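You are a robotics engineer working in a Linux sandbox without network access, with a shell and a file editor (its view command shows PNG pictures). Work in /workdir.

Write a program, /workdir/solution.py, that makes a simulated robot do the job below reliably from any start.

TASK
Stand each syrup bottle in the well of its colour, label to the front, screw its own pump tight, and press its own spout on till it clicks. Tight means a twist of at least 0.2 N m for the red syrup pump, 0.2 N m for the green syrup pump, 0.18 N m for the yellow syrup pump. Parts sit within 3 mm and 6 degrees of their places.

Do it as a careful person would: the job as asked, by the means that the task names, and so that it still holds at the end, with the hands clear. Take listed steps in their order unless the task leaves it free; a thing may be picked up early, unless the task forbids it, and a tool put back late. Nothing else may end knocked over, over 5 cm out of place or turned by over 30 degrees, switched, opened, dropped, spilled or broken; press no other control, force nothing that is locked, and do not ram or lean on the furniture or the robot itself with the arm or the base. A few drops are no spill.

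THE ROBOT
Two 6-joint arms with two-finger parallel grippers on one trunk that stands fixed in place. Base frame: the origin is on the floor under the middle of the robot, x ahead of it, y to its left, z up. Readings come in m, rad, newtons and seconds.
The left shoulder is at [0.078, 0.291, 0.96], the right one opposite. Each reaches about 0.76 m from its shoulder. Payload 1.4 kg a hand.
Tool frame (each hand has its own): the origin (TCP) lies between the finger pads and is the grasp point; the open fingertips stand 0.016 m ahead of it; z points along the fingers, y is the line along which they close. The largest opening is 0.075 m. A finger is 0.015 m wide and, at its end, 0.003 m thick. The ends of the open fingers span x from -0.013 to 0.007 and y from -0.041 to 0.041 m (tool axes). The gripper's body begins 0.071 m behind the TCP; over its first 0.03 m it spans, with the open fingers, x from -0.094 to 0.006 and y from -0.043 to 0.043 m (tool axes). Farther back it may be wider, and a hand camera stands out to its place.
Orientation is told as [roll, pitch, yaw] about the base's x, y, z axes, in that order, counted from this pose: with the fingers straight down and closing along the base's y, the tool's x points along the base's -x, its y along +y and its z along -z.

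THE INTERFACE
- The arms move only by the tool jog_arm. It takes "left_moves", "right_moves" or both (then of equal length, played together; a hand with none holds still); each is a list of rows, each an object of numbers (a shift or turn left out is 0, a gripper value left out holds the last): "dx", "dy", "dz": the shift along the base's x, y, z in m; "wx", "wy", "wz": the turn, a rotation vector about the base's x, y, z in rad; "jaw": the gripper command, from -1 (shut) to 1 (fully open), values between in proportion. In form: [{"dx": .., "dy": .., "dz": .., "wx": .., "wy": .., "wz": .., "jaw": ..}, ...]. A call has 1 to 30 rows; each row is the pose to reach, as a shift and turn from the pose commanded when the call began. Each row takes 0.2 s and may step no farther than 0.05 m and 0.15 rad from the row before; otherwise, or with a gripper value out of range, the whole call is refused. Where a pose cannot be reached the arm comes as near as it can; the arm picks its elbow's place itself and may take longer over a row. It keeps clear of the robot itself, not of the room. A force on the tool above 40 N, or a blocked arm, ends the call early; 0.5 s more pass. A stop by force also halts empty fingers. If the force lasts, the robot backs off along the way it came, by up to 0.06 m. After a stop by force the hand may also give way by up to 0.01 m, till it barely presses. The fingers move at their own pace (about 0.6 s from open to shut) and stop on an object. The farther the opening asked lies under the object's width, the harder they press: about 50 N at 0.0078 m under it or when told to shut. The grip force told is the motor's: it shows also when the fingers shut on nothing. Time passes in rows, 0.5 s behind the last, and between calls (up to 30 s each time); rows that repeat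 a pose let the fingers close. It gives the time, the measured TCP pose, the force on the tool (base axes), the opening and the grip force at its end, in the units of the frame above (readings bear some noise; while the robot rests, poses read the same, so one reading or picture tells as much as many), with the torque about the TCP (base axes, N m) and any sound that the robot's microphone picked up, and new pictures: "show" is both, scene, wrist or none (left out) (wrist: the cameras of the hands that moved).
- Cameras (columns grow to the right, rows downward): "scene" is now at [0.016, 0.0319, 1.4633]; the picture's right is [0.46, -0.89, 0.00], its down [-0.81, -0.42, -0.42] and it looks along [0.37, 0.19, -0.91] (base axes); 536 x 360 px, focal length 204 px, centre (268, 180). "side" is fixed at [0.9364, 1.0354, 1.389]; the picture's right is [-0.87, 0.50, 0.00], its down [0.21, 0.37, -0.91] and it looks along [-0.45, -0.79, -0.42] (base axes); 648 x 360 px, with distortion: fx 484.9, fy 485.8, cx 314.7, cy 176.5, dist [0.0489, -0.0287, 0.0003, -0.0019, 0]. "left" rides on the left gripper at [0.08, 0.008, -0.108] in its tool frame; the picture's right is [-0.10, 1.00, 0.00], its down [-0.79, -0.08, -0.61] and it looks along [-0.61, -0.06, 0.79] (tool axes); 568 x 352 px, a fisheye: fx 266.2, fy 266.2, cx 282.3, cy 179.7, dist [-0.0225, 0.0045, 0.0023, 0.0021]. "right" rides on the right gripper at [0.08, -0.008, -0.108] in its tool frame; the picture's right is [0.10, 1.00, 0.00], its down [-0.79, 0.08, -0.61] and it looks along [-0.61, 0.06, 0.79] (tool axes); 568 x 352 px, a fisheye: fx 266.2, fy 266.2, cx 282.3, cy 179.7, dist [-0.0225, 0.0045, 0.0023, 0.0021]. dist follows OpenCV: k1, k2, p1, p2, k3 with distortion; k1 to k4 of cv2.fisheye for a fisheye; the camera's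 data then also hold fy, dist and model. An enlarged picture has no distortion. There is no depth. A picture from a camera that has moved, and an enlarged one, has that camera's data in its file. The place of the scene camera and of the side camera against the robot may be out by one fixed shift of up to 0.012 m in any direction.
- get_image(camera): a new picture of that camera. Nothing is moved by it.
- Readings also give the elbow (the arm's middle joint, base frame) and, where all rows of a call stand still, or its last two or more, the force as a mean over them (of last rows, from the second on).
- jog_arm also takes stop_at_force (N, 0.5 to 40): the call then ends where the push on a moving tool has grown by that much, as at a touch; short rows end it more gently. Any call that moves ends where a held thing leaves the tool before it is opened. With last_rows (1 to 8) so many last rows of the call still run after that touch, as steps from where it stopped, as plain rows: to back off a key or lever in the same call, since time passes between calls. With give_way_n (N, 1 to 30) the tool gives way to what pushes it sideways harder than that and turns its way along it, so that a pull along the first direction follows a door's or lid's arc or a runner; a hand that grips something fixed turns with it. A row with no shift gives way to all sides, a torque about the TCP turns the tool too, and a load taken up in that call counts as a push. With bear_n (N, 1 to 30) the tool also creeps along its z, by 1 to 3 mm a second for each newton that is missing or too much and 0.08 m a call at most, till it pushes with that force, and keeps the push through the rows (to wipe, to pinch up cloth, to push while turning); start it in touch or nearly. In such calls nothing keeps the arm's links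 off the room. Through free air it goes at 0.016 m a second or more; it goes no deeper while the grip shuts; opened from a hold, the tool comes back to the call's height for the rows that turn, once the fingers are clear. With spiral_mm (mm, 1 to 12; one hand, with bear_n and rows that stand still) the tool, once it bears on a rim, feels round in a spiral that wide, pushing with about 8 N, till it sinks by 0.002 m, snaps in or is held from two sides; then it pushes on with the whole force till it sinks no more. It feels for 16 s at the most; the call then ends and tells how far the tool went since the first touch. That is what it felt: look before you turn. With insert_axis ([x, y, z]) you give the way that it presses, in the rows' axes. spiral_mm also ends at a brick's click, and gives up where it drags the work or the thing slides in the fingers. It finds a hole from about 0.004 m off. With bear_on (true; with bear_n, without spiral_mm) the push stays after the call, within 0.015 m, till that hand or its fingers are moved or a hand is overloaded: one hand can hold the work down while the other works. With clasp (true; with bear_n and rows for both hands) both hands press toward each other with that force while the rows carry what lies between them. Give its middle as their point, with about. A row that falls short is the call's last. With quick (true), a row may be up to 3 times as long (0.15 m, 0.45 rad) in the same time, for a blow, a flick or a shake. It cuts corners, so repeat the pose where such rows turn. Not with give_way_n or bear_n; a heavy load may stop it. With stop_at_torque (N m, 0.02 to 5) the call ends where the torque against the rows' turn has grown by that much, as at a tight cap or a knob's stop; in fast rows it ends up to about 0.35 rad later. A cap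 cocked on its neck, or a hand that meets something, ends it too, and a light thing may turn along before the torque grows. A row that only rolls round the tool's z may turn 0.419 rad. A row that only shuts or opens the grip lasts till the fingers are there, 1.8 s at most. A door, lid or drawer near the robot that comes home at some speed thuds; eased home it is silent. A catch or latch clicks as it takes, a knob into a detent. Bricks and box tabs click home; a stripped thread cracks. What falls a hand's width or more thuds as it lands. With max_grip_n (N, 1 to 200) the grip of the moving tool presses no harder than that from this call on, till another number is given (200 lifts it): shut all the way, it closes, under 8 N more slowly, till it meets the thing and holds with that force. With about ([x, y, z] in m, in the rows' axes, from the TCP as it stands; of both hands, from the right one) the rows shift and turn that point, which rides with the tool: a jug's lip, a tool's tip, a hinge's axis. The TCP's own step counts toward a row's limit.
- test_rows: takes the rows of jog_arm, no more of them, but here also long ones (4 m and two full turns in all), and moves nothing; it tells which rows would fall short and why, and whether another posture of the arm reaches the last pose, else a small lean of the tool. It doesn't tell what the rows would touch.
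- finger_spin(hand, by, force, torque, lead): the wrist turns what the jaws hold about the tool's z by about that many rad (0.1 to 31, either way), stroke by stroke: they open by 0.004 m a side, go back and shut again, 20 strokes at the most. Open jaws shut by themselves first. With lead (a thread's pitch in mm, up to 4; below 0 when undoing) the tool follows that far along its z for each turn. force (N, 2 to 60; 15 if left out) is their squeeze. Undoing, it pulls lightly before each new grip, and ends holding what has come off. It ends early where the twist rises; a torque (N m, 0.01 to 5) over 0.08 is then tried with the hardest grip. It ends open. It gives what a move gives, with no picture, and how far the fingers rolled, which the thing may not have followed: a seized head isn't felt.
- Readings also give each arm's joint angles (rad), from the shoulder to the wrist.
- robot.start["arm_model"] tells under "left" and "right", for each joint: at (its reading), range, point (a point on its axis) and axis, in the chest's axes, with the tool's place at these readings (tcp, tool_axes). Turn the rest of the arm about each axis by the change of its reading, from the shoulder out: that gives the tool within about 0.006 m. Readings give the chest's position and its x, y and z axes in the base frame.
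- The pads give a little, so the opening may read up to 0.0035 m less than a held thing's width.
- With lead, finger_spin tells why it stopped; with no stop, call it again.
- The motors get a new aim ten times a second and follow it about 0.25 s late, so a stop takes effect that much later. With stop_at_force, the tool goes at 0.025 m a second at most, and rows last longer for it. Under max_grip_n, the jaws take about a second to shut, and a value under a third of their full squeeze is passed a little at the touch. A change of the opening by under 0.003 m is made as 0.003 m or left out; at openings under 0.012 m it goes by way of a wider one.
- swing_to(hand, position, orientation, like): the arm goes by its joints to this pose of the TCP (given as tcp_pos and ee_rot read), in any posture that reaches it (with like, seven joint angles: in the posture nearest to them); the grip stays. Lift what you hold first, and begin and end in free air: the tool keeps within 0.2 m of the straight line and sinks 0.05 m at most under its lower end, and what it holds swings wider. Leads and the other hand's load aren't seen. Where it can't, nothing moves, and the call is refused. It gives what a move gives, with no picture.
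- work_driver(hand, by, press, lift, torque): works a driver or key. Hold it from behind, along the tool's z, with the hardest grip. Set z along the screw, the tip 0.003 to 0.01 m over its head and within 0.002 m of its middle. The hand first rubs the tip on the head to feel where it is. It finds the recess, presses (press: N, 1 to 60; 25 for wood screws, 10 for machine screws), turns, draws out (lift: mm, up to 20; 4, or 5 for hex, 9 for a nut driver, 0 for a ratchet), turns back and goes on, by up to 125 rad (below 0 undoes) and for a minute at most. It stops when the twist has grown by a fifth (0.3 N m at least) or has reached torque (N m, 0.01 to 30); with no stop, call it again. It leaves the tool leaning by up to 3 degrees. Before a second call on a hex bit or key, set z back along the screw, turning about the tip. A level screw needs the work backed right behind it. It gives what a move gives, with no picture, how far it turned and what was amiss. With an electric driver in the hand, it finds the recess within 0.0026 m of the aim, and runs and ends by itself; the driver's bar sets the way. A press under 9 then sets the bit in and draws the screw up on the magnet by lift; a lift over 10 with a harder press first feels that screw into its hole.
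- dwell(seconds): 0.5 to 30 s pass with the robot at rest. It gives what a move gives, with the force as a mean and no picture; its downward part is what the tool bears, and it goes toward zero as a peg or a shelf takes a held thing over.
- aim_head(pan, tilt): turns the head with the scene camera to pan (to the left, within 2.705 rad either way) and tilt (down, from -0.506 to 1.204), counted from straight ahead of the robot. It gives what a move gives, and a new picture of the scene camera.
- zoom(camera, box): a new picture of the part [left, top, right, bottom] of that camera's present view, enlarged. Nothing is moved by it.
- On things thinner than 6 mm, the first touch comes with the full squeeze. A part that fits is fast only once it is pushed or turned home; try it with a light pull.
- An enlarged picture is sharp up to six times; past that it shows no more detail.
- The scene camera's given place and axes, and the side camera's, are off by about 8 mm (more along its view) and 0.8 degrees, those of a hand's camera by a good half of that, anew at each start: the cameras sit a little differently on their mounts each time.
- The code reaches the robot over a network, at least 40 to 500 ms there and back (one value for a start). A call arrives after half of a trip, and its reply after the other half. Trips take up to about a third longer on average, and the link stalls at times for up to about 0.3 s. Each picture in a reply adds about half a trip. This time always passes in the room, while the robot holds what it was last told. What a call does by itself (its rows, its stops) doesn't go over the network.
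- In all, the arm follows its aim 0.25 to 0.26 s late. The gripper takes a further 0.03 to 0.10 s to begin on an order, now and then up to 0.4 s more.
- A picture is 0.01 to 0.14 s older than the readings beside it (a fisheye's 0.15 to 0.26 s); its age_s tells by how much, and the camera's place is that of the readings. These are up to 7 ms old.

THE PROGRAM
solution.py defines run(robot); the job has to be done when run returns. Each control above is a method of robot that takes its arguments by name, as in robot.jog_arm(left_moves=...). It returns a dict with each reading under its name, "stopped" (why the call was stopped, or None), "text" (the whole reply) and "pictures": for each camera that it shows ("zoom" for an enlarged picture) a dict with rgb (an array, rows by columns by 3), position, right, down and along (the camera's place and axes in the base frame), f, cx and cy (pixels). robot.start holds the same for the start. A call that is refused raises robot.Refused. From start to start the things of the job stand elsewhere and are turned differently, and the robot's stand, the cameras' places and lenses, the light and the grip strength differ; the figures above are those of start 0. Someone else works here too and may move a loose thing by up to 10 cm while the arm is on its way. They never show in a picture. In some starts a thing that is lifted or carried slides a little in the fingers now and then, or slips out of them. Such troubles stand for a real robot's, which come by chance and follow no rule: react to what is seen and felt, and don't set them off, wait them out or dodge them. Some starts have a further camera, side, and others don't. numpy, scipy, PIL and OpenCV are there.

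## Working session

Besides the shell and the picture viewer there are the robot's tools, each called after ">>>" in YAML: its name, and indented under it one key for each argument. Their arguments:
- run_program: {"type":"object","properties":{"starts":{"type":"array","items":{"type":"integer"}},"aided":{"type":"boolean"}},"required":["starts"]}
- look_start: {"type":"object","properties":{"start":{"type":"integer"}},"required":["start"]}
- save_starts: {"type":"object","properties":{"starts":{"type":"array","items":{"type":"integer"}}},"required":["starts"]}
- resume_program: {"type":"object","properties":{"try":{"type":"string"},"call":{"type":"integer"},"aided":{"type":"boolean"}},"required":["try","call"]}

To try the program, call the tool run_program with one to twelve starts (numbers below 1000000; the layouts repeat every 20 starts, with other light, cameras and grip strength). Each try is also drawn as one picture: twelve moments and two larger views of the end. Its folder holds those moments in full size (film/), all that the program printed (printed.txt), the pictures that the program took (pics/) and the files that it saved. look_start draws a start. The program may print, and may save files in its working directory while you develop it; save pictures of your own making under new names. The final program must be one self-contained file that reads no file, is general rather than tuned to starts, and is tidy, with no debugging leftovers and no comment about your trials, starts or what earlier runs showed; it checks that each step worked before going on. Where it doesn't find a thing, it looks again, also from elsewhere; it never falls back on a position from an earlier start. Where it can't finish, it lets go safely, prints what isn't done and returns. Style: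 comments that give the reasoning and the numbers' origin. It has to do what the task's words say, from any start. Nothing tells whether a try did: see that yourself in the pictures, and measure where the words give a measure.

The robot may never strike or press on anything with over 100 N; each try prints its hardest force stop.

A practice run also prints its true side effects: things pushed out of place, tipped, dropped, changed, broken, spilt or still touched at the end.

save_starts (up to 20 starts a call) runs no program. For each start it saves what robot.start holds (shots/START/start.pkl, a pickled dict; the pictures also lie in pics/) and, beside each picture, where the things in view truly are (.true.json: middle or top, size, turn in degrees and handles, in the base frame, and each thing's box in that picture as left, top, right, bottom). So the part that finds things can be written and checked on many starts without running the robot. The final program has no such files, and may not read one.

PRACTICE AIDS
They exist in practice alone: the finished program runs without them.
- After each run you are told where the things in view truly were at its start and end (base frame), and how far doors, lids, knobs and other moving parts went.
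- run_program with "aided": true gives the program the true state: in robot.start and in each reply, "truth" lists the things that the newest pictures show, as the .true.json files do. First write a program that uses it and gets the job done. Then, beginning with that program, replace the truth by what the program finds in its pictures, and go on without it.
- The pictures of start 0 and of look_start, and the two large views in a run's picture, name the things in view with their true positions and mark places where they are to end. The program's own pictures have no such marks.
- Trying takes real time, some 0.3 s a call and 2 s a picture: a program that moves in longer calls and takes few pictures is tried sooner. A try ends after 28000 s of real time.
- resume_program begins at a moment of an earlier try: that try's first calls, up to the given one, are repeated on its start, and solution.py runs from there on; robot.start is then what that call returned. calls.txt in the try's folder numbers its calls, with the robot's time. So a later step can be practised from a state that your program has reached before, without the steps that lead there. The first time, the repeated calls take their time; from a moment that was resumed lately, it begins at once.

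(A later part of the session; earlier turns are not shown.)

```bash
cd /workdir; cat src/e_things.py src/f_plan.py
```

```text
# ---------------------------------------------------------------- the things and the room they take

def choice(good, poor=()):
    """Angles to choose from, each with its cost."""
    return {**dict.fromkeys(good, 0), **dict.fromkeys(poor, 3)}


# How each kind is handled: its width between the pads, the pads' height on it, how far it must
# rise to come clear of a seat, and in degrees how far it may sway on that way, and the hand's
# headings, tilts and sideways leans on it.
Kind = namedtuple("Kind", "width pads lift sways headings tilts leans")
KINDS = {
    # A slide in the fingers shows most surely if the camera faces the label.
    "bottle": Kind(BOTTLE_WIDTH, 72 * MM, 45 * MM, [0], choice([0], [90, 180, 270]),
                   choice([10, 20, 30, 40]), [0]),
    "pump": Kind(COLLAR_WIDTH, 12 * MM, 118 * MM, range(0, 30, 5), choice(range(0, 360, 15)),
                 choice(range(15, 55, 5)), [0]),
    # The nozzle has to pass between the fingers. A hand that leans can take a spout from close
    # beside the rack.
    "spout": Kind(HEAD_WIDTH, 17 * MM, 25 * MM, [0],
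                  choice([-40, -20, 0, 20, 40, 145, 160, 180, 200, 215], [-50, 50]),
                  choice(range(-20, 50, 10), [50]), [0, -5, 5, -10, 10]),
}
# A part that has fallen over is taken from above, which is from its side.
STEEP_TILTS = choice([60, 70, 90, 110, -70, -90, -110])
PAD = np.array([1, 0, 10]) * MM     # where the fingers touch a thing, in the tool's frame
GAP = 16 * MM                       # how much wider than a thing the fingers come to it

Column = namedtuple("Column", "middle axes half radius top")


class Thing:
    """A part, the thing that it sits in or on, if any, and its pose, if that is known."""

    def __init__(self, kind, colour=None):
        self.kind, self.colour = kind, colour
        self.seat = self.local = None
        self.fast = False       # whether it is home: in its well, tight, or clicked
        self.handled = False    # whether it has been in the fingers
        self.lying = False      # whether it lay on its side when it was last at rest
        self.plain = False      # whether it is a bottle whose label has yet to be found
        self.failed_ways = []   # the grips with which taking it has gone wrong

    def __str__(self):
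        return f"the {self.colour} {self.kind}" if self.colour else f"the {self.kind}"

    def put(self, pose, seat=None):
        self.seat, self.local = seat, inverse(seat.pose) @ pose if seat else pose
        self.lying = pose is not None and pose[2, 2] < 0.5

    @property
    def known(self):
        return all(thing.local is not None for thing in [self] + self.supports())

    @property
    def pose(self):
        return self.seat.pose @ self.local if self.seat else self.local

    @property
    def shape(self):
        if self.kind == "bottle":
            resting = "lying" if self.lying else "standing"
            state = "seated" if self.seat else resting if self.known else "held"
            return [p for p in bottle_shape(self.colour, state)
                    if not (self.plain and p.paint == self.colour)]
        if self.kind == "pump":
            return pump_shape(self.colour, whole=self.seat is None)
        if self.kind == "spout":
            return spout_shape(self.colour)
        return {"stand": stand_shape, "rack": rack_shape}[self.kind]()

    @property
    def points(self):
        return np.vstack([p.points for p in self.shape])

    @property
    def spots(self):
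        return carry(self.pose, self.points)

    @property
    def middle(self):
        return self.spots.mean(0)

    def freedom(self, lean, yaw, across, height, pivot):
        """How far its pose may be out. An upright pump is round, and so has no turn to find."""
        yaw *= self.kind != "pump" or self.lying
        return freedom(lean, yaw, across, height, pivot, self.pose[:3, :3].T)

    def lying_postures(self):
        """How it can lie on a top at the origin: a pump on its collar, a bottle on any side."""
        spins = {"pump": [0], "bottle": [0, 90, 180, 270]}.get(self.kind, [])
        return [frame(KINDS[self.kind].width / 2 * UP, turn([0, 90 * DEG, 0]))
                @ upright(-KINDS[self.kind].pads * UP, spin * DEG) for spin in spins]

    def supports(self):
        return [self.seat] + self.seat.supports() if self.seat else []

    @property
    def base(self):
        return ([self] + self.supports())[-1]

    def columns(self):
        """Each solid piece as a rounded column, from its top down to the table."""
        for p in self.shape:
            if p.paint not in LINES and np.ptp(p.points[:, 2]) > 0 and p.facing is None:
                points = carry(self.pose, p.points)
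                plan = np.float32(points[:, :2] / MM)
                middle, size, angle = cv2.minAreaRect(plan)
                corners = size[0] * size[1] - cv2.contourArea(cv2.convexHull(plan))
                radius = min(np.sqrt(max(corners, 0) / (4 - np.pi)), min(size) / 2)
                yield Column(np.array(middle) * MM, turn(angle * DEG * UP)[:2, :2],
                             np.array(size) / 2 * MM, radius * MM, points[:, 2].max())


def spots_of(things):
    """Points that are spread evenly over these things' outlines, as seen from above the robot."""
    return np.vstack([carry(thing.pose, outline(thing.shape, carry(inverse(thing.pose), 1.2 * UP),
                                                8 * MM)[0]) for thing in things])


def hand_balls(opening):
    """The hand as balls (x, y, z, radius) in the tool's frame.

    Those far from the TCP are padded by some 5 mm, which a turn of 2 degrees makes there.
    """
    balls = [(x, y, z, 15) for x in (-84, -57, -31, -4) for y in (-33, 0, 33) for z in (-81, -105)]
    balls += [(-10, 0, -65, 12), (45, 0, -115, 24), (80, -6, -108, 25), (80, 6, -108, 25)]
    for z, thick, xs in ((15, 3, (4, -5)), (2, 6, (3, -16)), (-11, 9, (1, -13, -27)),
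                         (-30, 17, (-3, -22, -40)), (-50, 26, (-8, -30, -52))):
        balls += [(x, side * (opening / MM + thick) / 2, z, thick / 2)
                  for x in xs for side in (-1, 1)]
    return np.array(balls) * MM


def gaps(columns, poses, balls):
    """For each pose and column, the least gap to the balls; 0.05 m stands for any wider one."""
    result = np.full((len(poses), len(columns)), 0.05)
    spots = balls[:, :3] @ poses[:, :3, :3].transpose(0, 2, 1) + poses[:, None, :3, 3]
    low, high = (spots - balls[:, 3:]).min(1), (spots + balls[:, 3:]).max(1)
    for k, column in enumerate(columns):
        reach = abs(column.axes) @ column.half + 0.05
        near = ((low < np.r_[column.middle + reach, column.top + 0.05]).all(1)
                & (high[:, :2] > column.middle - reach).all(1))
        out = abs((spots[near, :, :2] - column.middle) @ column.axes) - column.half + column.radius
        aside = np.hypot(*np.maximum(out, 0).transpose(2, 0, 1)) - column.radius
        above = spots[near, :, 2] - column.top
        gap = np.where((aside > 0) & (above > 0), np.hypot(aside, above), np.maximum(aside, above))
        result[near, k] = np.minimum((gap - balls[:, 3]).min(1, initial=1), 0.05)
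    return result
# ---------------------------------------------------------------- planning

LOOK_BACK = 90 * MM     # the hand comes to a thing, and leaves it, over this length of its own z
STRAIGHT = 30 * MM      # a thing leaves its seat straight up for at least this far
LEAST_GAP = 2 * MM
WIDE_GAP = 40 * MM      # kept where the hand has not looked yet: the readings may be out by 25 mm
LEAST_ROOM = 5 * DEG
RELAY_COST = 6          # what one more setting down is worth, against the costs of `strain`

Leg = namedtuple("Leg", "arm grip rest way")


class Rest(namedtuple("Rest", "local seat cost", defaults=[0.0])):
    """A place for a thing: a pose against its seat or, without a seat, in the base frame."""

    @property
    def pose(self):
        return self.seat.pose @ self.local if self.seat else self.local


def hand_axes(azimuth, tilt):
    """The hand facing along the azimuth, its fingers tilted that way from straight down."""
    return turn(azimuth * UP) @ turn([0, -tilt, 0]) @ FINGERS_DOWN


def azimuth_of(hand):
    return np.arctan2(-hand[0, 1], hand[1, 1])


def tilt_of(hands):
    return np.arctan2(-hands[..., 2, 0], -hands[..., 2, 2])


def bearing(arm, pose):
    """The azimuth at which the arm points straight out to this pose."""
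    out = pose[:2, 3] - arm.base[:2]
    return np.arctan2(out[1], out[0])


def grip_on(kind, azimuth, tilt, lean=0.0):
    """The tool's pose in the frame of the thing that it grips."""
    axes = turn(lean * heading(azimuth)) @ hand_axes(azimuth, tilt)
    return frame(KINDS[kind].pads * UP, axes) @ frame(-PAD)


def backed(poses, distance):
    return poses @ frame([0, 0, -distance])


def drawn_out(arm, poses, pivots, height, sway):
    """Poses after a rise along an axis through the pivots that leans toward the arm's base."""
    leans = turn(sway * np.cross(UP, unit((arm.base - pivots) * [1, 1, 0])))
    drawn = poses.copy()
    drawn[..., :3, :3] = leans @ poses[..., :3, :3]
    drawn[..., :3, 3] = pivots + each(leans, poses[..., :3, 3] - pivots + height * UP)
    return drawn


def stretch(arm, hands):
    """How awkward these tool poses are for the arm and for its camera."""
    room, tilt = arm.room(hands), tilt_of(hands)
    # Near 25 degrees of tilt the camera sees a thing best, from the side and from above.
    cost = 3 * np.exp(-abs(room - LEAST_ROOM) / (5 * DEG)) + (tilt / (20 * DEG) - 1.25) ** 2
    # From -45 degrees on, the gripper's body hangs lower than the fingertips.
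    return np.where((room < LEAST_ROOM) | (tilt < -45 * DEG), np.inf, cost)


def lifting(arm, hands, kind):
    """For each of a kind's sways, how awkward it is to lift such a thing from these tool poses."""
    return np.array([stretch(arm, drawn_out(arm, hands, hands[:, :3, 3], kind.lift, sway * DEG))
                     + sway / 8 for sway in kind.sways])


def strain(arm, hands, kind, columns, lift=True):
    """How awkward it is to come to each of these tool poses; infinite where it can't be done."""
    cost = stretch(arm, hands)
    near = np.flatnonzero(np.isfinite(cost))
    if len(near):
        hands = hands[near]
        stations = [hands, backed(hands, LOOK_BACK / 2), backed(hands, LOOK_BACK)]
        reaches = [stretch(arm, poses) for poses in stations]
        if lift:
            reaches += [stretch(arm, raised(hands, STRAIGHT)), lifting(arm, hands, kind).min(0)]
        balls = hand_balls(kind.width + GAP)
        gap = np.min([gaps(columns, poses, balls) for poses in stations], axis=0)
        crowding = 3 * np.exp((LEAST_GAP - gap) / (6 * MM)).sum(1)
        cost[near] = np.where(gap.min(1) < LEAST_GAP, np.inf, np.max(reaches, axis=0) + crowding)
    return cost


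def way_out(arm, pose, pivot):
    """Tells the load's pose at any height on its way out of a seat, or into it.

    An arm can't lift a pump straight up by its tube's length from a far place. Once the thick
    body is out, the pump may lean, as long as the tube passes through the middle of the hole.
    """
    kind = KINDS[arm.load.kind]
    sway = kind.sways[lifting(arm, (pose @ inverse(arm.hold))[None], kind).argmin()] * DEG
    return lambda height: drawn_out(arm, pose, pivot, height,
                                    sway * ramp(height, STRAIGHT, 100 * MM))


def next_leg(arms, thing, goals, rests, columns):
    """The next carry on the cheapest way to one of the goals, with up to two rests between.

    A rest lets the other arm take the thing over, or the same arm take it from another side.
    """
    if not goals:
        raise Setback(f"there is no place for {thing}")
    kind = KINDS[thing.kind]
    tilts = {**kind.tilts, **STEEP_TILTS} if thing.lying else kind.tilts
    angles = list(itertools.product(kind.headings, tilts))
    grips = np.array([[grip_on(thing.kind, *np.radians([*pair, lean])) for pair in angles]
                      for lean in kind.leans])
    ways = list(itertools.product(arms, angles))
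    tolls = np.array([kind.headings[azimuth] + tilts[tilt] for _, (azimuth, tilt) in ways])

    def costs(places, choices=grips[0], hands=arms):
        """Indexed by place and by way."""
        poses = (np.array([place.pose for place in places])[:, None] @ choices).reshape(-1, 4, 4)
        # With a steep grip the camera would not see a seat.
        steep = thing.lying & (abs(tilt_of(choices)) > (max(kind.tilts) + 15) * DEG)
        barred = np.where(np.outer([bool(place.seat) for place in places], steep), np.inf, 0)
        return np.hstack([strain(arm, poses, kind, columns).reshape(barred.shape) + barred
                          for arm in hands])

    holders = [arm for arm in arms if arm.load is thing]
    if holders:
        held = inverse(holders[0].hold)
    else:
        leaning = np.vstack([costs([thing], choices) + abs(lean) / 4
                             for lean, choices in zip(kind.leans, grips)])
        taking = leaning.min(0) + tolls + [3 * thing.failed_ways.count(way) for way in ways]

    def first_carry(places, placing):
        extra = np.array([[place.cost] for place in places])
        return costs(places, held[None], holders) + extra if holders else taking + placing + extra

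    ending = costs(goals)
    places, total = goals, first_carry(goals, ending)
    if rests and total.min() > RELAY_COST:
        resting, ending = costs(rests), ending + [[goal.cost] for goal in goals]
        onward, stopping = ending, resting + [[rest.cost] for rest in rests]
        for _ in range(2):
            remaining = RELAY_COST + (resting + tolls + onward.min(0)).min(1, keepdims=True)
            onward = np.vstack([ending, stopping + remaining])
        places, total = goals + rests, np.vstack([total, first_carry(rests, resting) + remaining])
    if not np.isfinite(total.min()):
        raise Setback(f"no arm can take {thing} to its place")
    place, way = np.unravel_index(total.argmin(), total.shape)
    if holders:
        return Leg(holders[0], held, places[place], None)
    grip = grips[leaning[:, way].argmin(), way % len(angles)]
    return Leg(ways[way][0], grip, places[place], ways[way])


def best_stroke(arms, pump, columns):
    """The arm, the tilt and the first and last azimuth for strokes that turn a pump clockwise."""
    options = []
    for arm, tilt in itertools.product(arms, np.radians(range(15, 50, 5))):
        azimuths = bearing(arm, pump.pose) + np.radians(range(120, -125, -5))
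        hands = frame(pump.pose[:3, 3]) @ np.array([grip_on("pump", a, tilt) for a in azimuths])
        cost = strain(arm, hands, KINDS["pump"], columns, lift=False)
        # Over more than 80 degrees the arm's errors change enough to tug at the bottle.
        for steps in (16, 12, 9, 6, 4):
            options += [(cost[k:k + steps + 1].max() + 32 / steps, arm, tilt, *azimuths[[k, k + steps]])
                        for k in range(len(cost) - steps)]
    cost, *stroke = min(options, key=lambda option: option[0])
    if not np.isfinite(cost):
        raise Setback(f"no arm has room to turn {pump}")
    return stroke


def route(arm, goal, columns, balls):
    """A way through free air: up, across and down, as low and as straight as is clear."""
    ends = arm.pose, goal

    def facing(pose):
        """The hand's azimuth, counted from the arm's own so that it never wraps round."""
        return bearing(arm, pose) + wrap(azimuth_of(pose) - bearing(arm, pose))

    def via(pose, height, inward):
        return frame(max(height - pose[2, 3], 0) * UP - inward * heading(bearing(arm, pose))) @ pose

    swung = facing(goal) - facing(ends[0])
    end_gaps = gaps(columns, np.array(ends), balls)
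    least_room = min(arm.room(np.array(ends)).min() - DEG, 2 * DEG)
    best, best_cost = None, np.inf
    for rise, inward in itertools.product(np.arange(-0.12, 0.22, 0.02), np.arange(0, 0.13, 0.04)):
        height = max(pose[2, 3] for pose in ends) + rise
        first, last = (via(pose, height, inward) for pose in ends)
        halves = [nudged(pose, np.r_[0, 0, 0, sign * swung / 2 * UP])
                  for pose, sign in ((first, 1), (last, -1))]
        path = [ends[0], first, nudged(halves[0], offset(*halves) / 2), last, goal]
        length = sum(apart(a, b)[0] for a, b in zip(path, path[1:]))
        if length > best_cost:
            continue
        poses = np.array(between(path, 10 * MM, 4 * DEG))
        gap = gaps(columns, poses, balls)
        # A column that is near at either end has to be left behind little by little.
        away = np.linalg.norm(poses[:, None, :3, 3] - np.array(ends)[:, :3, 3], axis=2)
        wanted = np.minimum((end_gaps + 0.2 * away[..., None]).min(1) - MM, WIDE_GAP)
        cost = length + np.max(wanted - gap, initial=0) / (10 * MM)
        clear = (gap > np.minimum(end_gaps.min(0) - 4 * MM, 10 * MM)).all()
        if clear and cost < best_cost and arm.room(poses).min() > least_room:
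            best, best_cost = path[1:], cost
    if best is None:
        raise Setback(f"{arm} has no free way")
    return best
```

```bash
cd /workdir; cat src/g_bench.py src/h_hands.py
```

```text
# ---------------------------------------------------------------- finding the things

WORK_AREA = np.array([[0.27, -0.45], [0.70, 0.62]])     # where the arms can work on the table
FALL_AREA = np.array([[0.19, -0.53], [0.70, 0.70]])     # where they can reach a fallen part
# The merit from which a thing counts as found: midway between that of true and of chance fits.
FOUND = {"stand": 0.55, "rack": 0.6, "pump": 0.6, "bottle": 0.48, "spout": 0.62}
LEVELS = {"stand": STAND_TOP, "rack": RACK_TOP, "bottle": TRAY, "spout": TRAY}


def central(views, spot):
    """The view that shows a point nearest to its middle."""
    return min(views, key=lambda view: np.linalg.norm(view.pixels(spot) - view.size / 2))


def marks(thing):
    """The patches of colour by which a thing is looked for, and where they lie on it."""
    if thing.kind == "stand":
        return [(colour, [-36 * MM, well(colour)[1, 3], 0]) for colour in COLOURS]
    if thing.kind == "rack":
        return [(colour, hole[:3, 3] + 14 * MM * UP) for colour in COLOURS for hole in holes()]
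    mark = {"bottle": (-24, 0, 60), "pump": (0, 0, 11), "spout": (-4, 0, 16)}[thing.kind]
    return [(thing.colour, np.array(mark) * MM)]


def postures(thing):
    """How a thing without a seat may rest: as it is set out or, once handled, as it may fall."""
    standing = [frame(LEVELS[thing.kind] * UP)] if thing.kind in LEVELS else []
    if not thing.handled:
        return standing
    # Without its label, a bottle looks the same on whichever side it lies.
    lying = thing.lying_postures()[:1 if thing.plain else 4]
    low = standing + [raised(pose, TRAY) for pose in lying]
    return low + [raised(pose, STAND_TOP - TRAY) for pose in low]


class Bench:
    """The things of the job, and what pictures tell of their places."""

    def __init__(self):
        self.stand, self.rack = Thing("stand"), Thing("rack")
        # The surest ones come first, so that their colours don't mislead the search for the rest.
        self.parts = {(kind, colour): Thing(kind, colour)
                      for kind in ("pump", "bottle", "spout") for colour in COLOURS}
        self.things = [self.stand, self.rack, *self.parts.values()]
        self.extent = None      # the hull of the things as first found, which is surely all table

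    @property
    def standing(self):
        """The things whose places are known, which leaves out one that is carried."""
        return [thing for thing in self.things if thing.known]

    def columns(self, but=None):
        return [Column(np.zeros(2), np.eye(2), np.ones(2), 0, TABLE)] + [
            column for thing in self.standing if thing is not but for column in thing.columns()]

    def room_for(self, part, rests):
        """For each of these places, the part's least gap to the other things."""
        balls = np.c_[part.points, np.zeros(len(part.points))]
        return gaps(self.columns(part)[1:], np.array([rest.pose for rest in rests]), balls).min(1)

    def group(self, base, but=None):
        return [base] + [thing for thing in self.standing
                         if base in thing.supports() and but not in [thing] + thing.supports()]

    def free_holes(self, pump):
        taken = [other.pose for other in self.group(self.rack, pump)[1:]]
        return [hole for hole in holes()
                if all(apart(self.rack.pose @ hole, pose)[0] > PITCH / 2 for pose in taken)]

    def fit(self, view, group, free, tries=3000):
        """Fits things as one body, less what other things hide of them."""
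        thing, eye = group[0], view.eye[:3, 3]
        distance = np.linalg.norm(thing.middle - eye)
        shape = []
        for other in self.standing:
            pose = inverse(thing.pose) @ other.pose
            if other in group:
                shape += placed(other.shape, pose, rise=3 * len(other.supports()))
            elif other not in thing.supports() and (
                    thing in other.supports() or other is not self.stand
                    and np.linalg.norm(other.middle - eye) < distance):
                shape += placed(other.shape, pose, "cover", 20)
        return view.find(shape, inverse(view.eye) @ thing.pose, free, tries)

    def try_out(self, views, thing, rests, yaw, across):
        """Puts a thing where it fits best, near one of these places; tells whether it fits there."""
        best, best_merit = None, FOUND[thing.kind]
        for rest in rests:
            thing.put(rest.pose, rest.seat)
            view, middle = central(views, thing.middle), thing.points.mean(0)
            # What has fallen may lean on a tray's rim.
            free = thing.freedom((4 if thing.lying else 1) * DEG, yaw, across, across, middle)
            fit = self.fit(view, self.group(thing), free)
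            # With that freedom chance fits come out higher, most of all those of glass.
            merit = fit.merit - thing.lying * (0.2 if thing.kind == "bottle" else 0.08)
            if fit.shown > 0.5 and merit > best_merit:
                # A camera tells a direction well and a distance badly, but the height is known.
                spot = view.spot(view.project(carry(fit.pose, middle)), thing.middle[2])
                pose = level(frame(spot, (view.eye @ fit.pose)[:3, :3]), rest.pose) @ frame(-middle)
                best, best_merit = rest if rest.seat else Rest(pose, None), merit
        thing.put(*(best.pose, best.seat) if best else [None])
        return thing.known

    def guesses(self, views, thing, posture):
        """Scored poses at the patches of a thing's colour that are not accounted for."""
        taken = [p for other in self.standing if other is not thing
                 for p in placed(other.shape, other.pose) if p.paint in COLOURS + ("wood",)]
        chance = np.random.default_rng(0).normal(size=(200, 6))
        area = FALL_AREA if thing.handled else WORK_AREA
        for view, (paint, mark) in itertools.product(views, marks(thing)):
            twists = chance @ thing.freedom(0, 5 * DEG, 3 * MM, 0, mark).T
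            for pixel in view.blobs(paint, view.without(taken, inverse(view.eye), 3 * MM)):
                spot = view.spot(pixel, carry(posture, mark)[2])
                if (np.clip(spot[:2], *area) == spot[:2]).all() and central(views, spot) is view:
                    poses = [upright(spot, yaw * DEG) @ frame(-carry(posture, mark)) @ posture
                             for yaw in range(0, 180 if thing is self.rack else 360, 15)]
                    scores = np.array([view.contrast(thing.shape, inverse(view.eye) @ pose,
                                                     twists, 3 * MM) for pose in poses])
                    for k in np.argsort(-scores.max(1))[:3]:
                        yield scores[k].max(), twisted(poses[k], twists[scores[k].argmax()])

    def glass_guesses(self, views, bottle, posture):
        """Scored poses all over the work area, for a bottle that shows no label."""
        cell = 80 * MM
        steps = np.arange(-cell / 2, cell / 2, 4 * MM)
        shifts = box(steps, steps, (0,))
        spots = box(*(np.arange(low + cell / 2, high, cell) for low, high in WORK_AREA.T), (0,))
        for spot, yaw in itertools.product(spots, range(0, 360 if bottle.lying else 90, 15)):
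            pose = upright(spot, yaw * DEG) @ posture
            view, twists = central(views, pose[:3, 3]), np.c_[0 * shifts, shifts @ pose[:3, :3]]
            scores = view.contrast(bottle.shape, inverse(view.eye) @ pose, twists, 3 * MM)
            yield scores.max(), twisted(pose, twists[scores.argmax()])

    def bears(self, thing, pose):
        """Whether a part in this pose would rest on something, and not in it."""
        points, columns = thing.points, self.columns(thing)
        # Its core, of two thirds its size, allows for the error of a guess.
        core = np.c_[(2 * points + points.mean(0)) / 3, np.zeros(len(points))]
        spots = carry(pose, points)
        under = np.array([[*spots.mean(0)[:2], spots[:, 2].min() - 10 * MM, 0]])
        return gaps(columns, pose[None], core).min() > 0 >= gaps(columns, frame()[None], under).min()

    def seek(self, views, thing, rests=()):
        """Tries these places, a part's seats, and the nine best guesses for each posture."""
        rests = [*rests, *self.seats(thing)]
        for posture in postures(thing):
            thing.put(posture)
            guesses = (self.glass_guesses if thing.plain else self.guesses)(views, thing, posture)
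            poses = (pose for _, pose in sorted(guesses, key=lambda guess: -guess[0])
                     if not (thing.handled or thing.plain) or self.bears(thing, pose))
            rests += [Rest(pose, None) for pose in itertools.islice(poses, 9)]
        return self.try_out(views, thing, rests, 5 * DEG, 5 * MM)

    def track(self, views, thing):
        return self.try_out(views, thing, [Rest(thing.pose, None)], 3 * DEG, 9 * MM)

    def find_label(self, views, bottle):
        """Takes the label to be on the side that shows its colour, or else on the one least seen."""
        def evidence(pose, view):
            spots = carry(pose, box((-24,), (-12, 0, 12), (42, 50, 70, 78)) * MM)
            pixels = view.pixels(spots)[None]
            facing = max(unit(spots.mean(0) - view.eye[:3, 3]) @ pose[:3, 0], 0)
            return facing * np.mean(view.shows(pixels) * (sample(view.maps[bottle.colour], pixels) - 0.2))

        sides = [bottle.pose @ upright((0, 0, 0), yaw * DEG) for yaw in range(0, 360, 90)]
        bottle.put(max(sides, key=lambda pose: sum(evidence(pose, view) for view in views)))

    def seat_of(self, part):
        under = {"pump": "bottle", "spout": "pump"}.get(part.kind)
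        return self.parts[under, part.colour] if under else self.stand

    def goals(self, part):
        seat = self.seat_of(part)
        if part.kind == "bottle":
            return [Rest(well(part.colour), seat)]
        if part.kind == "pump":
            return [Rest(upright(PUMP_LOOSE * UP, yaw * DEG), seat) for yaw in range(0, 360, 15)]
        # The card shows the nozzles to the front, so a turned one is the very last resort.
        front = yaw_of(inverse(seat.pose) @ self.stand.pose)
        return [Rest(upright(SPOUT_HOME * UP, front + yaw * DEG), seat, 10 * abs(yaw))
                for yaw in (0, -15, 15, -30, 30, -60, 60)]

    def seats(self, thing):
        """The seats in which a part may be found."""
        rests = self.goals(thing)[:1] if thing.handled and self.seat_of(thing).known else []
        if thing.kind == "pump" and self.rack.known:
            rests += [Rest(hole, self.rack) for hole in self.free_holes(thing)]
        return rests

    def free_spots(self, views):
        """Places where a loose thing can stand: plain table or plain tray for 40 mm around."""
        cell = 5 * MM
        xs, ys = np.meshgrid(*(np.arange(*ends, cell) for ends in WORK_AREA.T))
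        things = [p for thing in self.standing for p in placed(thing.shape, thing.pose)]
        rests = []
        for paint, height in (("grey", TABLE), ("pink", TRAY)):
            spots = np.dstack([xs, ys, np.full(xs.shape, height)])
            plain = np.zeros(xs.shape, bool)
            for view in views:
                ground = view.without(things, inverse(view.eye), 3 * MM) * view.maps[paint]
                pixels = view.pixels(spots)
                plain |= view.shows(pixels) & (sample(ground, pixels) > 0.5)
            room = cv2.distanceTransform(np.uint8(plain), cv2.DIST_L2, 5) * cell
            for spot, radius in zip(spots[::5, ::5].reshape(-1, 3), room[::5, ::5].ravel()):
                if radius > 40 * MM and cv2.pointPolygonTest(self.extent, spot[:2].tolist(), False) > 0:
                    rests.append(Rest(frame(spot), None, 3 * np.exp((40 * MM - radius) / (10 * MM))))
        return rests
# ---------------------------------------------------------------- looking, taking and carrying

SQUEEZE = 45    # N


def convincing(fit):
    """Whether a fit in a hand's picture is true: by its colours or, as glare may wash those
    out, by all its edges. Chance fits stay under 0.3 and 0.5."""
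    return fit.score > 0.4 or fit.merit > 0.6


class Lost(Setback):
    """A thing is not where it was thought to be."""

    def __init__(self, thing):
        super().__init__(f"{thing} is not where it was")
        self.thing = thing


class Hands:
    """Both arms at work among the things. One works at a time, while the other is parked."""

    def __init__(self, robot, bench):
        self.bench = bench
        self.arms = [Arm(robot, side) for side in ("left", "right")]
        self.doubted = None     # a thing that seemed to have moved at the last first look

    def travel(self, arm, goal, pace=30 * MM, **options):
        path = route(arm, goal, self.bench.columns(), arm.balls(options.get("opening", 0)))
        if arm.move(path, pace, **options):
            raise Setback(f"{arm} has met something on its way")

    def park(self, arm):
        """Takes an arm out of the head's view; a load stays upright and low over the table."""
        side = np.sign(arm.base[1])
        homes = np.array([frame([0.22, 0.5 * side, 1.0], hand_axes(40 * DEG * side, 15 * DEG))])
        if arm.load:
            tilt = np.clip(tilt_of(inverse(arm.hold)), -20 * DEG, 50 * DEG)
            homes = np.array([frame([0.38, 0.33 * side, z], hand_axes(0, tilt))
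                              for z in np.arange(0.88, 1.04, 0.025)])
        gap = gaps(self.bench.columns(), homes, arm.balls(0)).min(1, initial=1)
        home = homes[np.minimum(gap, WIDE_GAP).argmax()]
        if apart(arm.pose, home)[0] > 0.05:
            self.travel(arm, home, 45 * MM)

    def lift(self, arm):
        """Draws the load clear of its seat, with a look every 45 mm so as not to drag that along."""
        load, start = arm.load, arm.load_pose
        way = arm.way or (lambda height: raised(start, height))
        top = KINDS[load.kind].lift
        for height in np.linspace(0, top, int(np.ceil(top / (45 * MM))) + 1)[1:]:
            poses = [pose for pose in (way(height - 15 * MM), way(height))
                     if pose[2, 3] > arm.load_pose[2, 3]]
            if poses:
                arm.move([pose @ inverse(arm.hold) for pose in poses], 10 * MM, touching=True)
                if load.seat and height < top:
                    self.glance(arm, load.seat)
        load.seat = arm.way = None

    def back_off(self, arm):
        """Gets clear of whatever the hand or its load is at."""
        if arm.load:
            if arm.load.seat:
                self.lift(arm)
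        elif arm.at:
            arm.grip(KINDS[arm.at.kind].width + GAP)
            arm.at = None
            arm.move([backed(arm.pose, LOOK_BACK)], 15 * MM, touching=True)

    def calibrate(self, arm):
        """Finds how the hand's camera sits, from where it sees its own fingers."""
        arm.move([frame([0.34, 0.28 * np.sign(arm.base[1]), 0.99], hand_axes(0, 5 * DEG))])
        free = freedom(0.4 * DEG, 0.4 * DEG, 4 * MM, 4 * MM, arm.camera[:3, 3])
        poses = []
        for opening in (60 * MM, 40 * MM):
            arm.grip(opening)
            shape = finger_shape(arm.opening)
            view = arm.view(carry(arm.pose, np.vstack([p.points for p in shape[::2]])), 14 * MM)
            fit = view.unmasked().find(shape, inverse(arm.camera), free)
            poses += [fit.pose] * int(convincing(fit))
        if poses:
            arm.camera = inverse(nudged(poses[0], offset(poses[0], poses[-1]) / 2))

    def check_load(self, arm, view):
        """Measures how the load lies in the fingers."""
        load, expected = arm.load, inverse(arm.camera) @ arm.hold
        azimuth, pads = azimuth_of(inverse(arm.hold)), KINDS[load.kind].pads * UP
        # Against a thing of its own colour the load has no edges to go by.
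        shape = load.shape + [p for other in self.bench.standing for p in placed(
            [p for p in other.shape if p.paint == load.colour and other.kind == "pump"],
            inverse(arm.load_pose) @ other.pose, "cover", 20)]
        if load.kind == "bottle":
            view = view.unmasked()      # its outline shows best of all against the black fingers
        bare = load.kind == "bottle" and unit(inverse(expected)[:3, 3] - pads)[0] > -0.4
        # A seat holds a thin tube or stem upright.
        loose = 0.5 * DEG if load.seat and load.kind != "bottle" else 2.5 * DEG

        # Between flat pads a thing can slide and swing, and a spout's low head can also cock.
        yaw, cock = {"bottle": (1, 0.6), "pump": (0, 0.6), "spout": (3, 1.5)}[load.kind]

        def fit(slid, swung, cocked, width):
            axes = turn(azimuth * UP) @ turn(np.radians([cocked, swung, 0])) @ turn(-azimuth * UP)
            pose = expected @ frame(pads, axes) @ frame(slid * MM * UP - pads)
            free = freedom((width * cock * DEG, width * loose), yaw * DEG,
                           (width * 2.5 * MM, 0.6 * MM), width * 2.5 * MM, pads, turn(azimuth * UP))
            return view.find(shape, pose, free, 2000)

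        best = fit(0, 0, 0, 1)
        searches = [(0.68, (-14, -7, 0, 7), (0,), (0,))]
        if load.kind == "spout":
            searches = [(0.68, (-6, 0, 6), (0,), (-8, 0, 8))]
        elif bare and load.seat:        # with neither label nor foot in view, any slide would fit
            searches = []
        elif load.kind == "bottle":     # only that is long enough to slide far and still be held
            searches.append((0.5, range(-35, 15, 10), range(-24, 25, 12), (0,)))
        for sure, *shifts in searches:
            if best.merit < sure and (bare or best.score < sure + 0.07):
                other = max((fit(*shift, 1.6) for shift in itertools.product(*shifts)),
                            key=lambda other: other.merit)
                # Among so many more poses, one may fit a little better by chance, and up to 0.55.
                if other.merit > max(best.merit + 0.05, 0 if bare else 0.55):
                    best = other
        # Bare glass has no colour to go by, and chance edges alone bring it to 0.5.
        seen_before = arm.load_seen
        arm.load_seen = best.score > 0.55 if bare else convincing(best)
        if arm.load_seen:
            arm.hold = arm.camera @ best.pose
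        elif not seen_before:           # a single poor view may be owed to what lies behind
            raise Setback(f"{load} is not seen in the fingers")

    def picture(self, arm, things, margin):
        """A view of these things and of the load, which is measured and then masked."""
        spots = [thing.spots for thing in things]
        spots += [carry(arm.load_pose, arm.load.points)] if arm.load else []
        view = arm.view(np.vstack(spots), margin)
        if arm.load:
            self.check_load(arm, view)
            view.hide(arm.load.shape, inverse(arm.camera) @ arm.hold, 2 * MM)
        return view

    def sight(self, arm, group, margin, lean, yaw, across, height, tries):
        """Locates the hand against a group of things; gives the pose at which it seemed to be."""
        view, guide = self.picture(arm, group, margin), group[0]
        middle = carry(inverse(guide.pose), np.mean([thing.middle for thing in group], axis=0))
        free = guide.freedom(lean, yaw, across, height, middle)
        fit = self.bench.fit(view, group, free, tries)
        if not convincing(fit):
            raise Lost(guide)
        arm.locate(guide.pose @ inverse(fit.pose) @ inverse(arm.camera))
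        return view.eye @ fit.pose

    def first_look(self, arm, thing):
        """After a long way the reading may be out by 25 mm and 6 degrees, and the head by as much."""
        base, error = thing.base, arm.error
        wider = 1.7 if self.doubted is base else 1
        doubted, self.doubted = self.doubted, base
        self.sight(arm, self.bench.group(base), wider * 45 * MM, 2.8 * DEG, 4 * DEG,
                   wider * 14 * MM, 9 * MM, int(wider * 18000))
        # A greater jump may mean that the thing has been moved against the others.
        if doubted is not base and np.linalg.norm((arm.error - error)[:3]) > 45 * MM:
            arm.error = error
            raise Lost(base)
        self.doubted = None

    def look(self, arm, thing, but=None):
        """Measures where the hand is against a thing, after a short way."""
        # The stand or the rack tells the hand's turn best; a thing in it has a little play.
        group = self.bench.group(thing.base, but)
        whole = not thing.seat or arm.sees(arm.pose, spots_of(group)) > 0.15
        if whole:
            self.sight(arm, group, 22 * MM, 1.2 * DEG, 2 * DEG, 5 * MM, 5 * MM, 6000)
        if thing.seat:
            try:
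                return self.sight(arm, [thing], 14 * MM, 0.3 * DEG, 2 * DEG, 1 * MM, 2.5 * MM, 3000)
            except Lost:
                # A part that is home can't have left; it may be hidden by the load or its neighbours.
                if not (whole and thing.fast):
                    raise
        return thing.pose

    def glance(self, arm, thing):
        """A look that can be done without, where the load is in the thing and guided by it."""
        with contextlib.suppress(Setback):
            self.look(arm, thing)

    def inspect(self, arm, thing):
        """Measures how a thing sits in its seat, against the rest of the stand."""
        seen = self.look(arm, thing, but=thing)
        hand = inverse(thing.pose) @ arm.pose
        thing.put(level(seen), thing.seat)
        arm.locate(thing.pose @ hand)

    def draw_near(self, arm, thing, pose, spot, **options):
        """Brings the hand to a pose by a thing, and locates it there.

        The first look is taken from where the hand's error can do no harm and much is in view,
        the second from as near as the spot that matters is in view.
        """
        shifts = np.array([up * UP - back * heading(azimuth_of(pose))
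                           for back in np.arange(0, 0.2, 0.02) for up in np.arange(-0.06, 0.13, 0.02)
                           if back > -up - 0.01])
        poses = np.array([frame(shift) @ pose for shift in shifts])
        length = np.linalg.norm(shifts, axis=1)
        gap = gaps(self.bench.columns(), poses, arm.balls(options.get("opening", 0))).min(1)
        spots = spots_of(self.bench.group(thing.base))
        share = np.array([arm.sees(there, spots) for there in poses])
        cost = (length / 0.1 + 100 * (arm.room(poses) < 2 * DEG)
                + [10 * (1 - arm.sees(there, spot[None])) for there in poses])
        far = np.argmin(cost + np.maximum(WIDE_GAP - gap, 0) / (8 * MM) - 3 * share
                        + 20 * np.maximum(0.4 - share, 0))
        near = np.argmin(cost + np.maximum(min(gap[length.argmin()], 10 * MM) - gap, 0) / MM
                         + 20 * np.maximum(0.25 - share, 0))
        self.travel(arm, poses[far], **options)
        self.first_look(arm, thing)
        self.travel(arm, poses[near], 15 * MM)
        self.look(arm, thing)
        if length[near] > MM:
            self.travel(arm, pose, 8 * MM)

    def approach(self, arm, thing, grip):
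        """Brings the open fingers to either side of a thing."""
        def hand(distance):
            return backed(thing.pose @ grip, distance)

        self.draw_near(arm, thing, hand(LOOK_BACK), thing.middle, opening=KINDS[thing.kind].width + GAP)
        arm.at = thing
        arm.move([hand(LOOK_BACK / 2)], 15 * MM)
        self.look(arm, thing)
        if arm.move([hand(0)], 10 * MM, stop_at_force=12):
            raise Lost(thing)
        self.look(arm, thing)
        arm.settle(hand(0), 1.5 * MM)

    def clasp(self, arm, thing):
        arm.grip(0, max_grip_n=SQUEEZE)
        if abs(arm.opening - KINDS[thing.kind].width) > 4 * MM:
            raise Setback(f"the fingers have missed {thing}")

    def take(self, arm, thing, grip):
        self.approach(arm, thing, grip)
        hold = inverse(arm.pose) @ thing.pose
        self.clasp(arm, thing)
        # The pads centre the thing and square it to themselves.
        pads = KINDS[thing.kind].pads * UP
        hold = frame(carry(hold, pads) * [1, 0, 1],
                     swing(hold[:3, 2], hold[:3, 2] * [1, 0, 1]) @ hold[:3, :3]) @ frame(-pads)
        arm.load, arm.hold, arm.load_seen = thing, hold, True
        thing.local, thing.handled = None, True

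    def pick_up(self, arm, thing, grip):
        self.take(arm, thing, grip)
        arm.way = way_out(arm, arm.load_pose, arm.load_pose[:3, 3])
        self.lift(arm)
        self.picture(arm, [], 18 * MM)

    def let_go(self, arm, pose, seat=None):
        arm.load.put(pose, seat)
        arm.at, arm.load, arm.way = arm.load, None, None
        self.back_off(arm)
```

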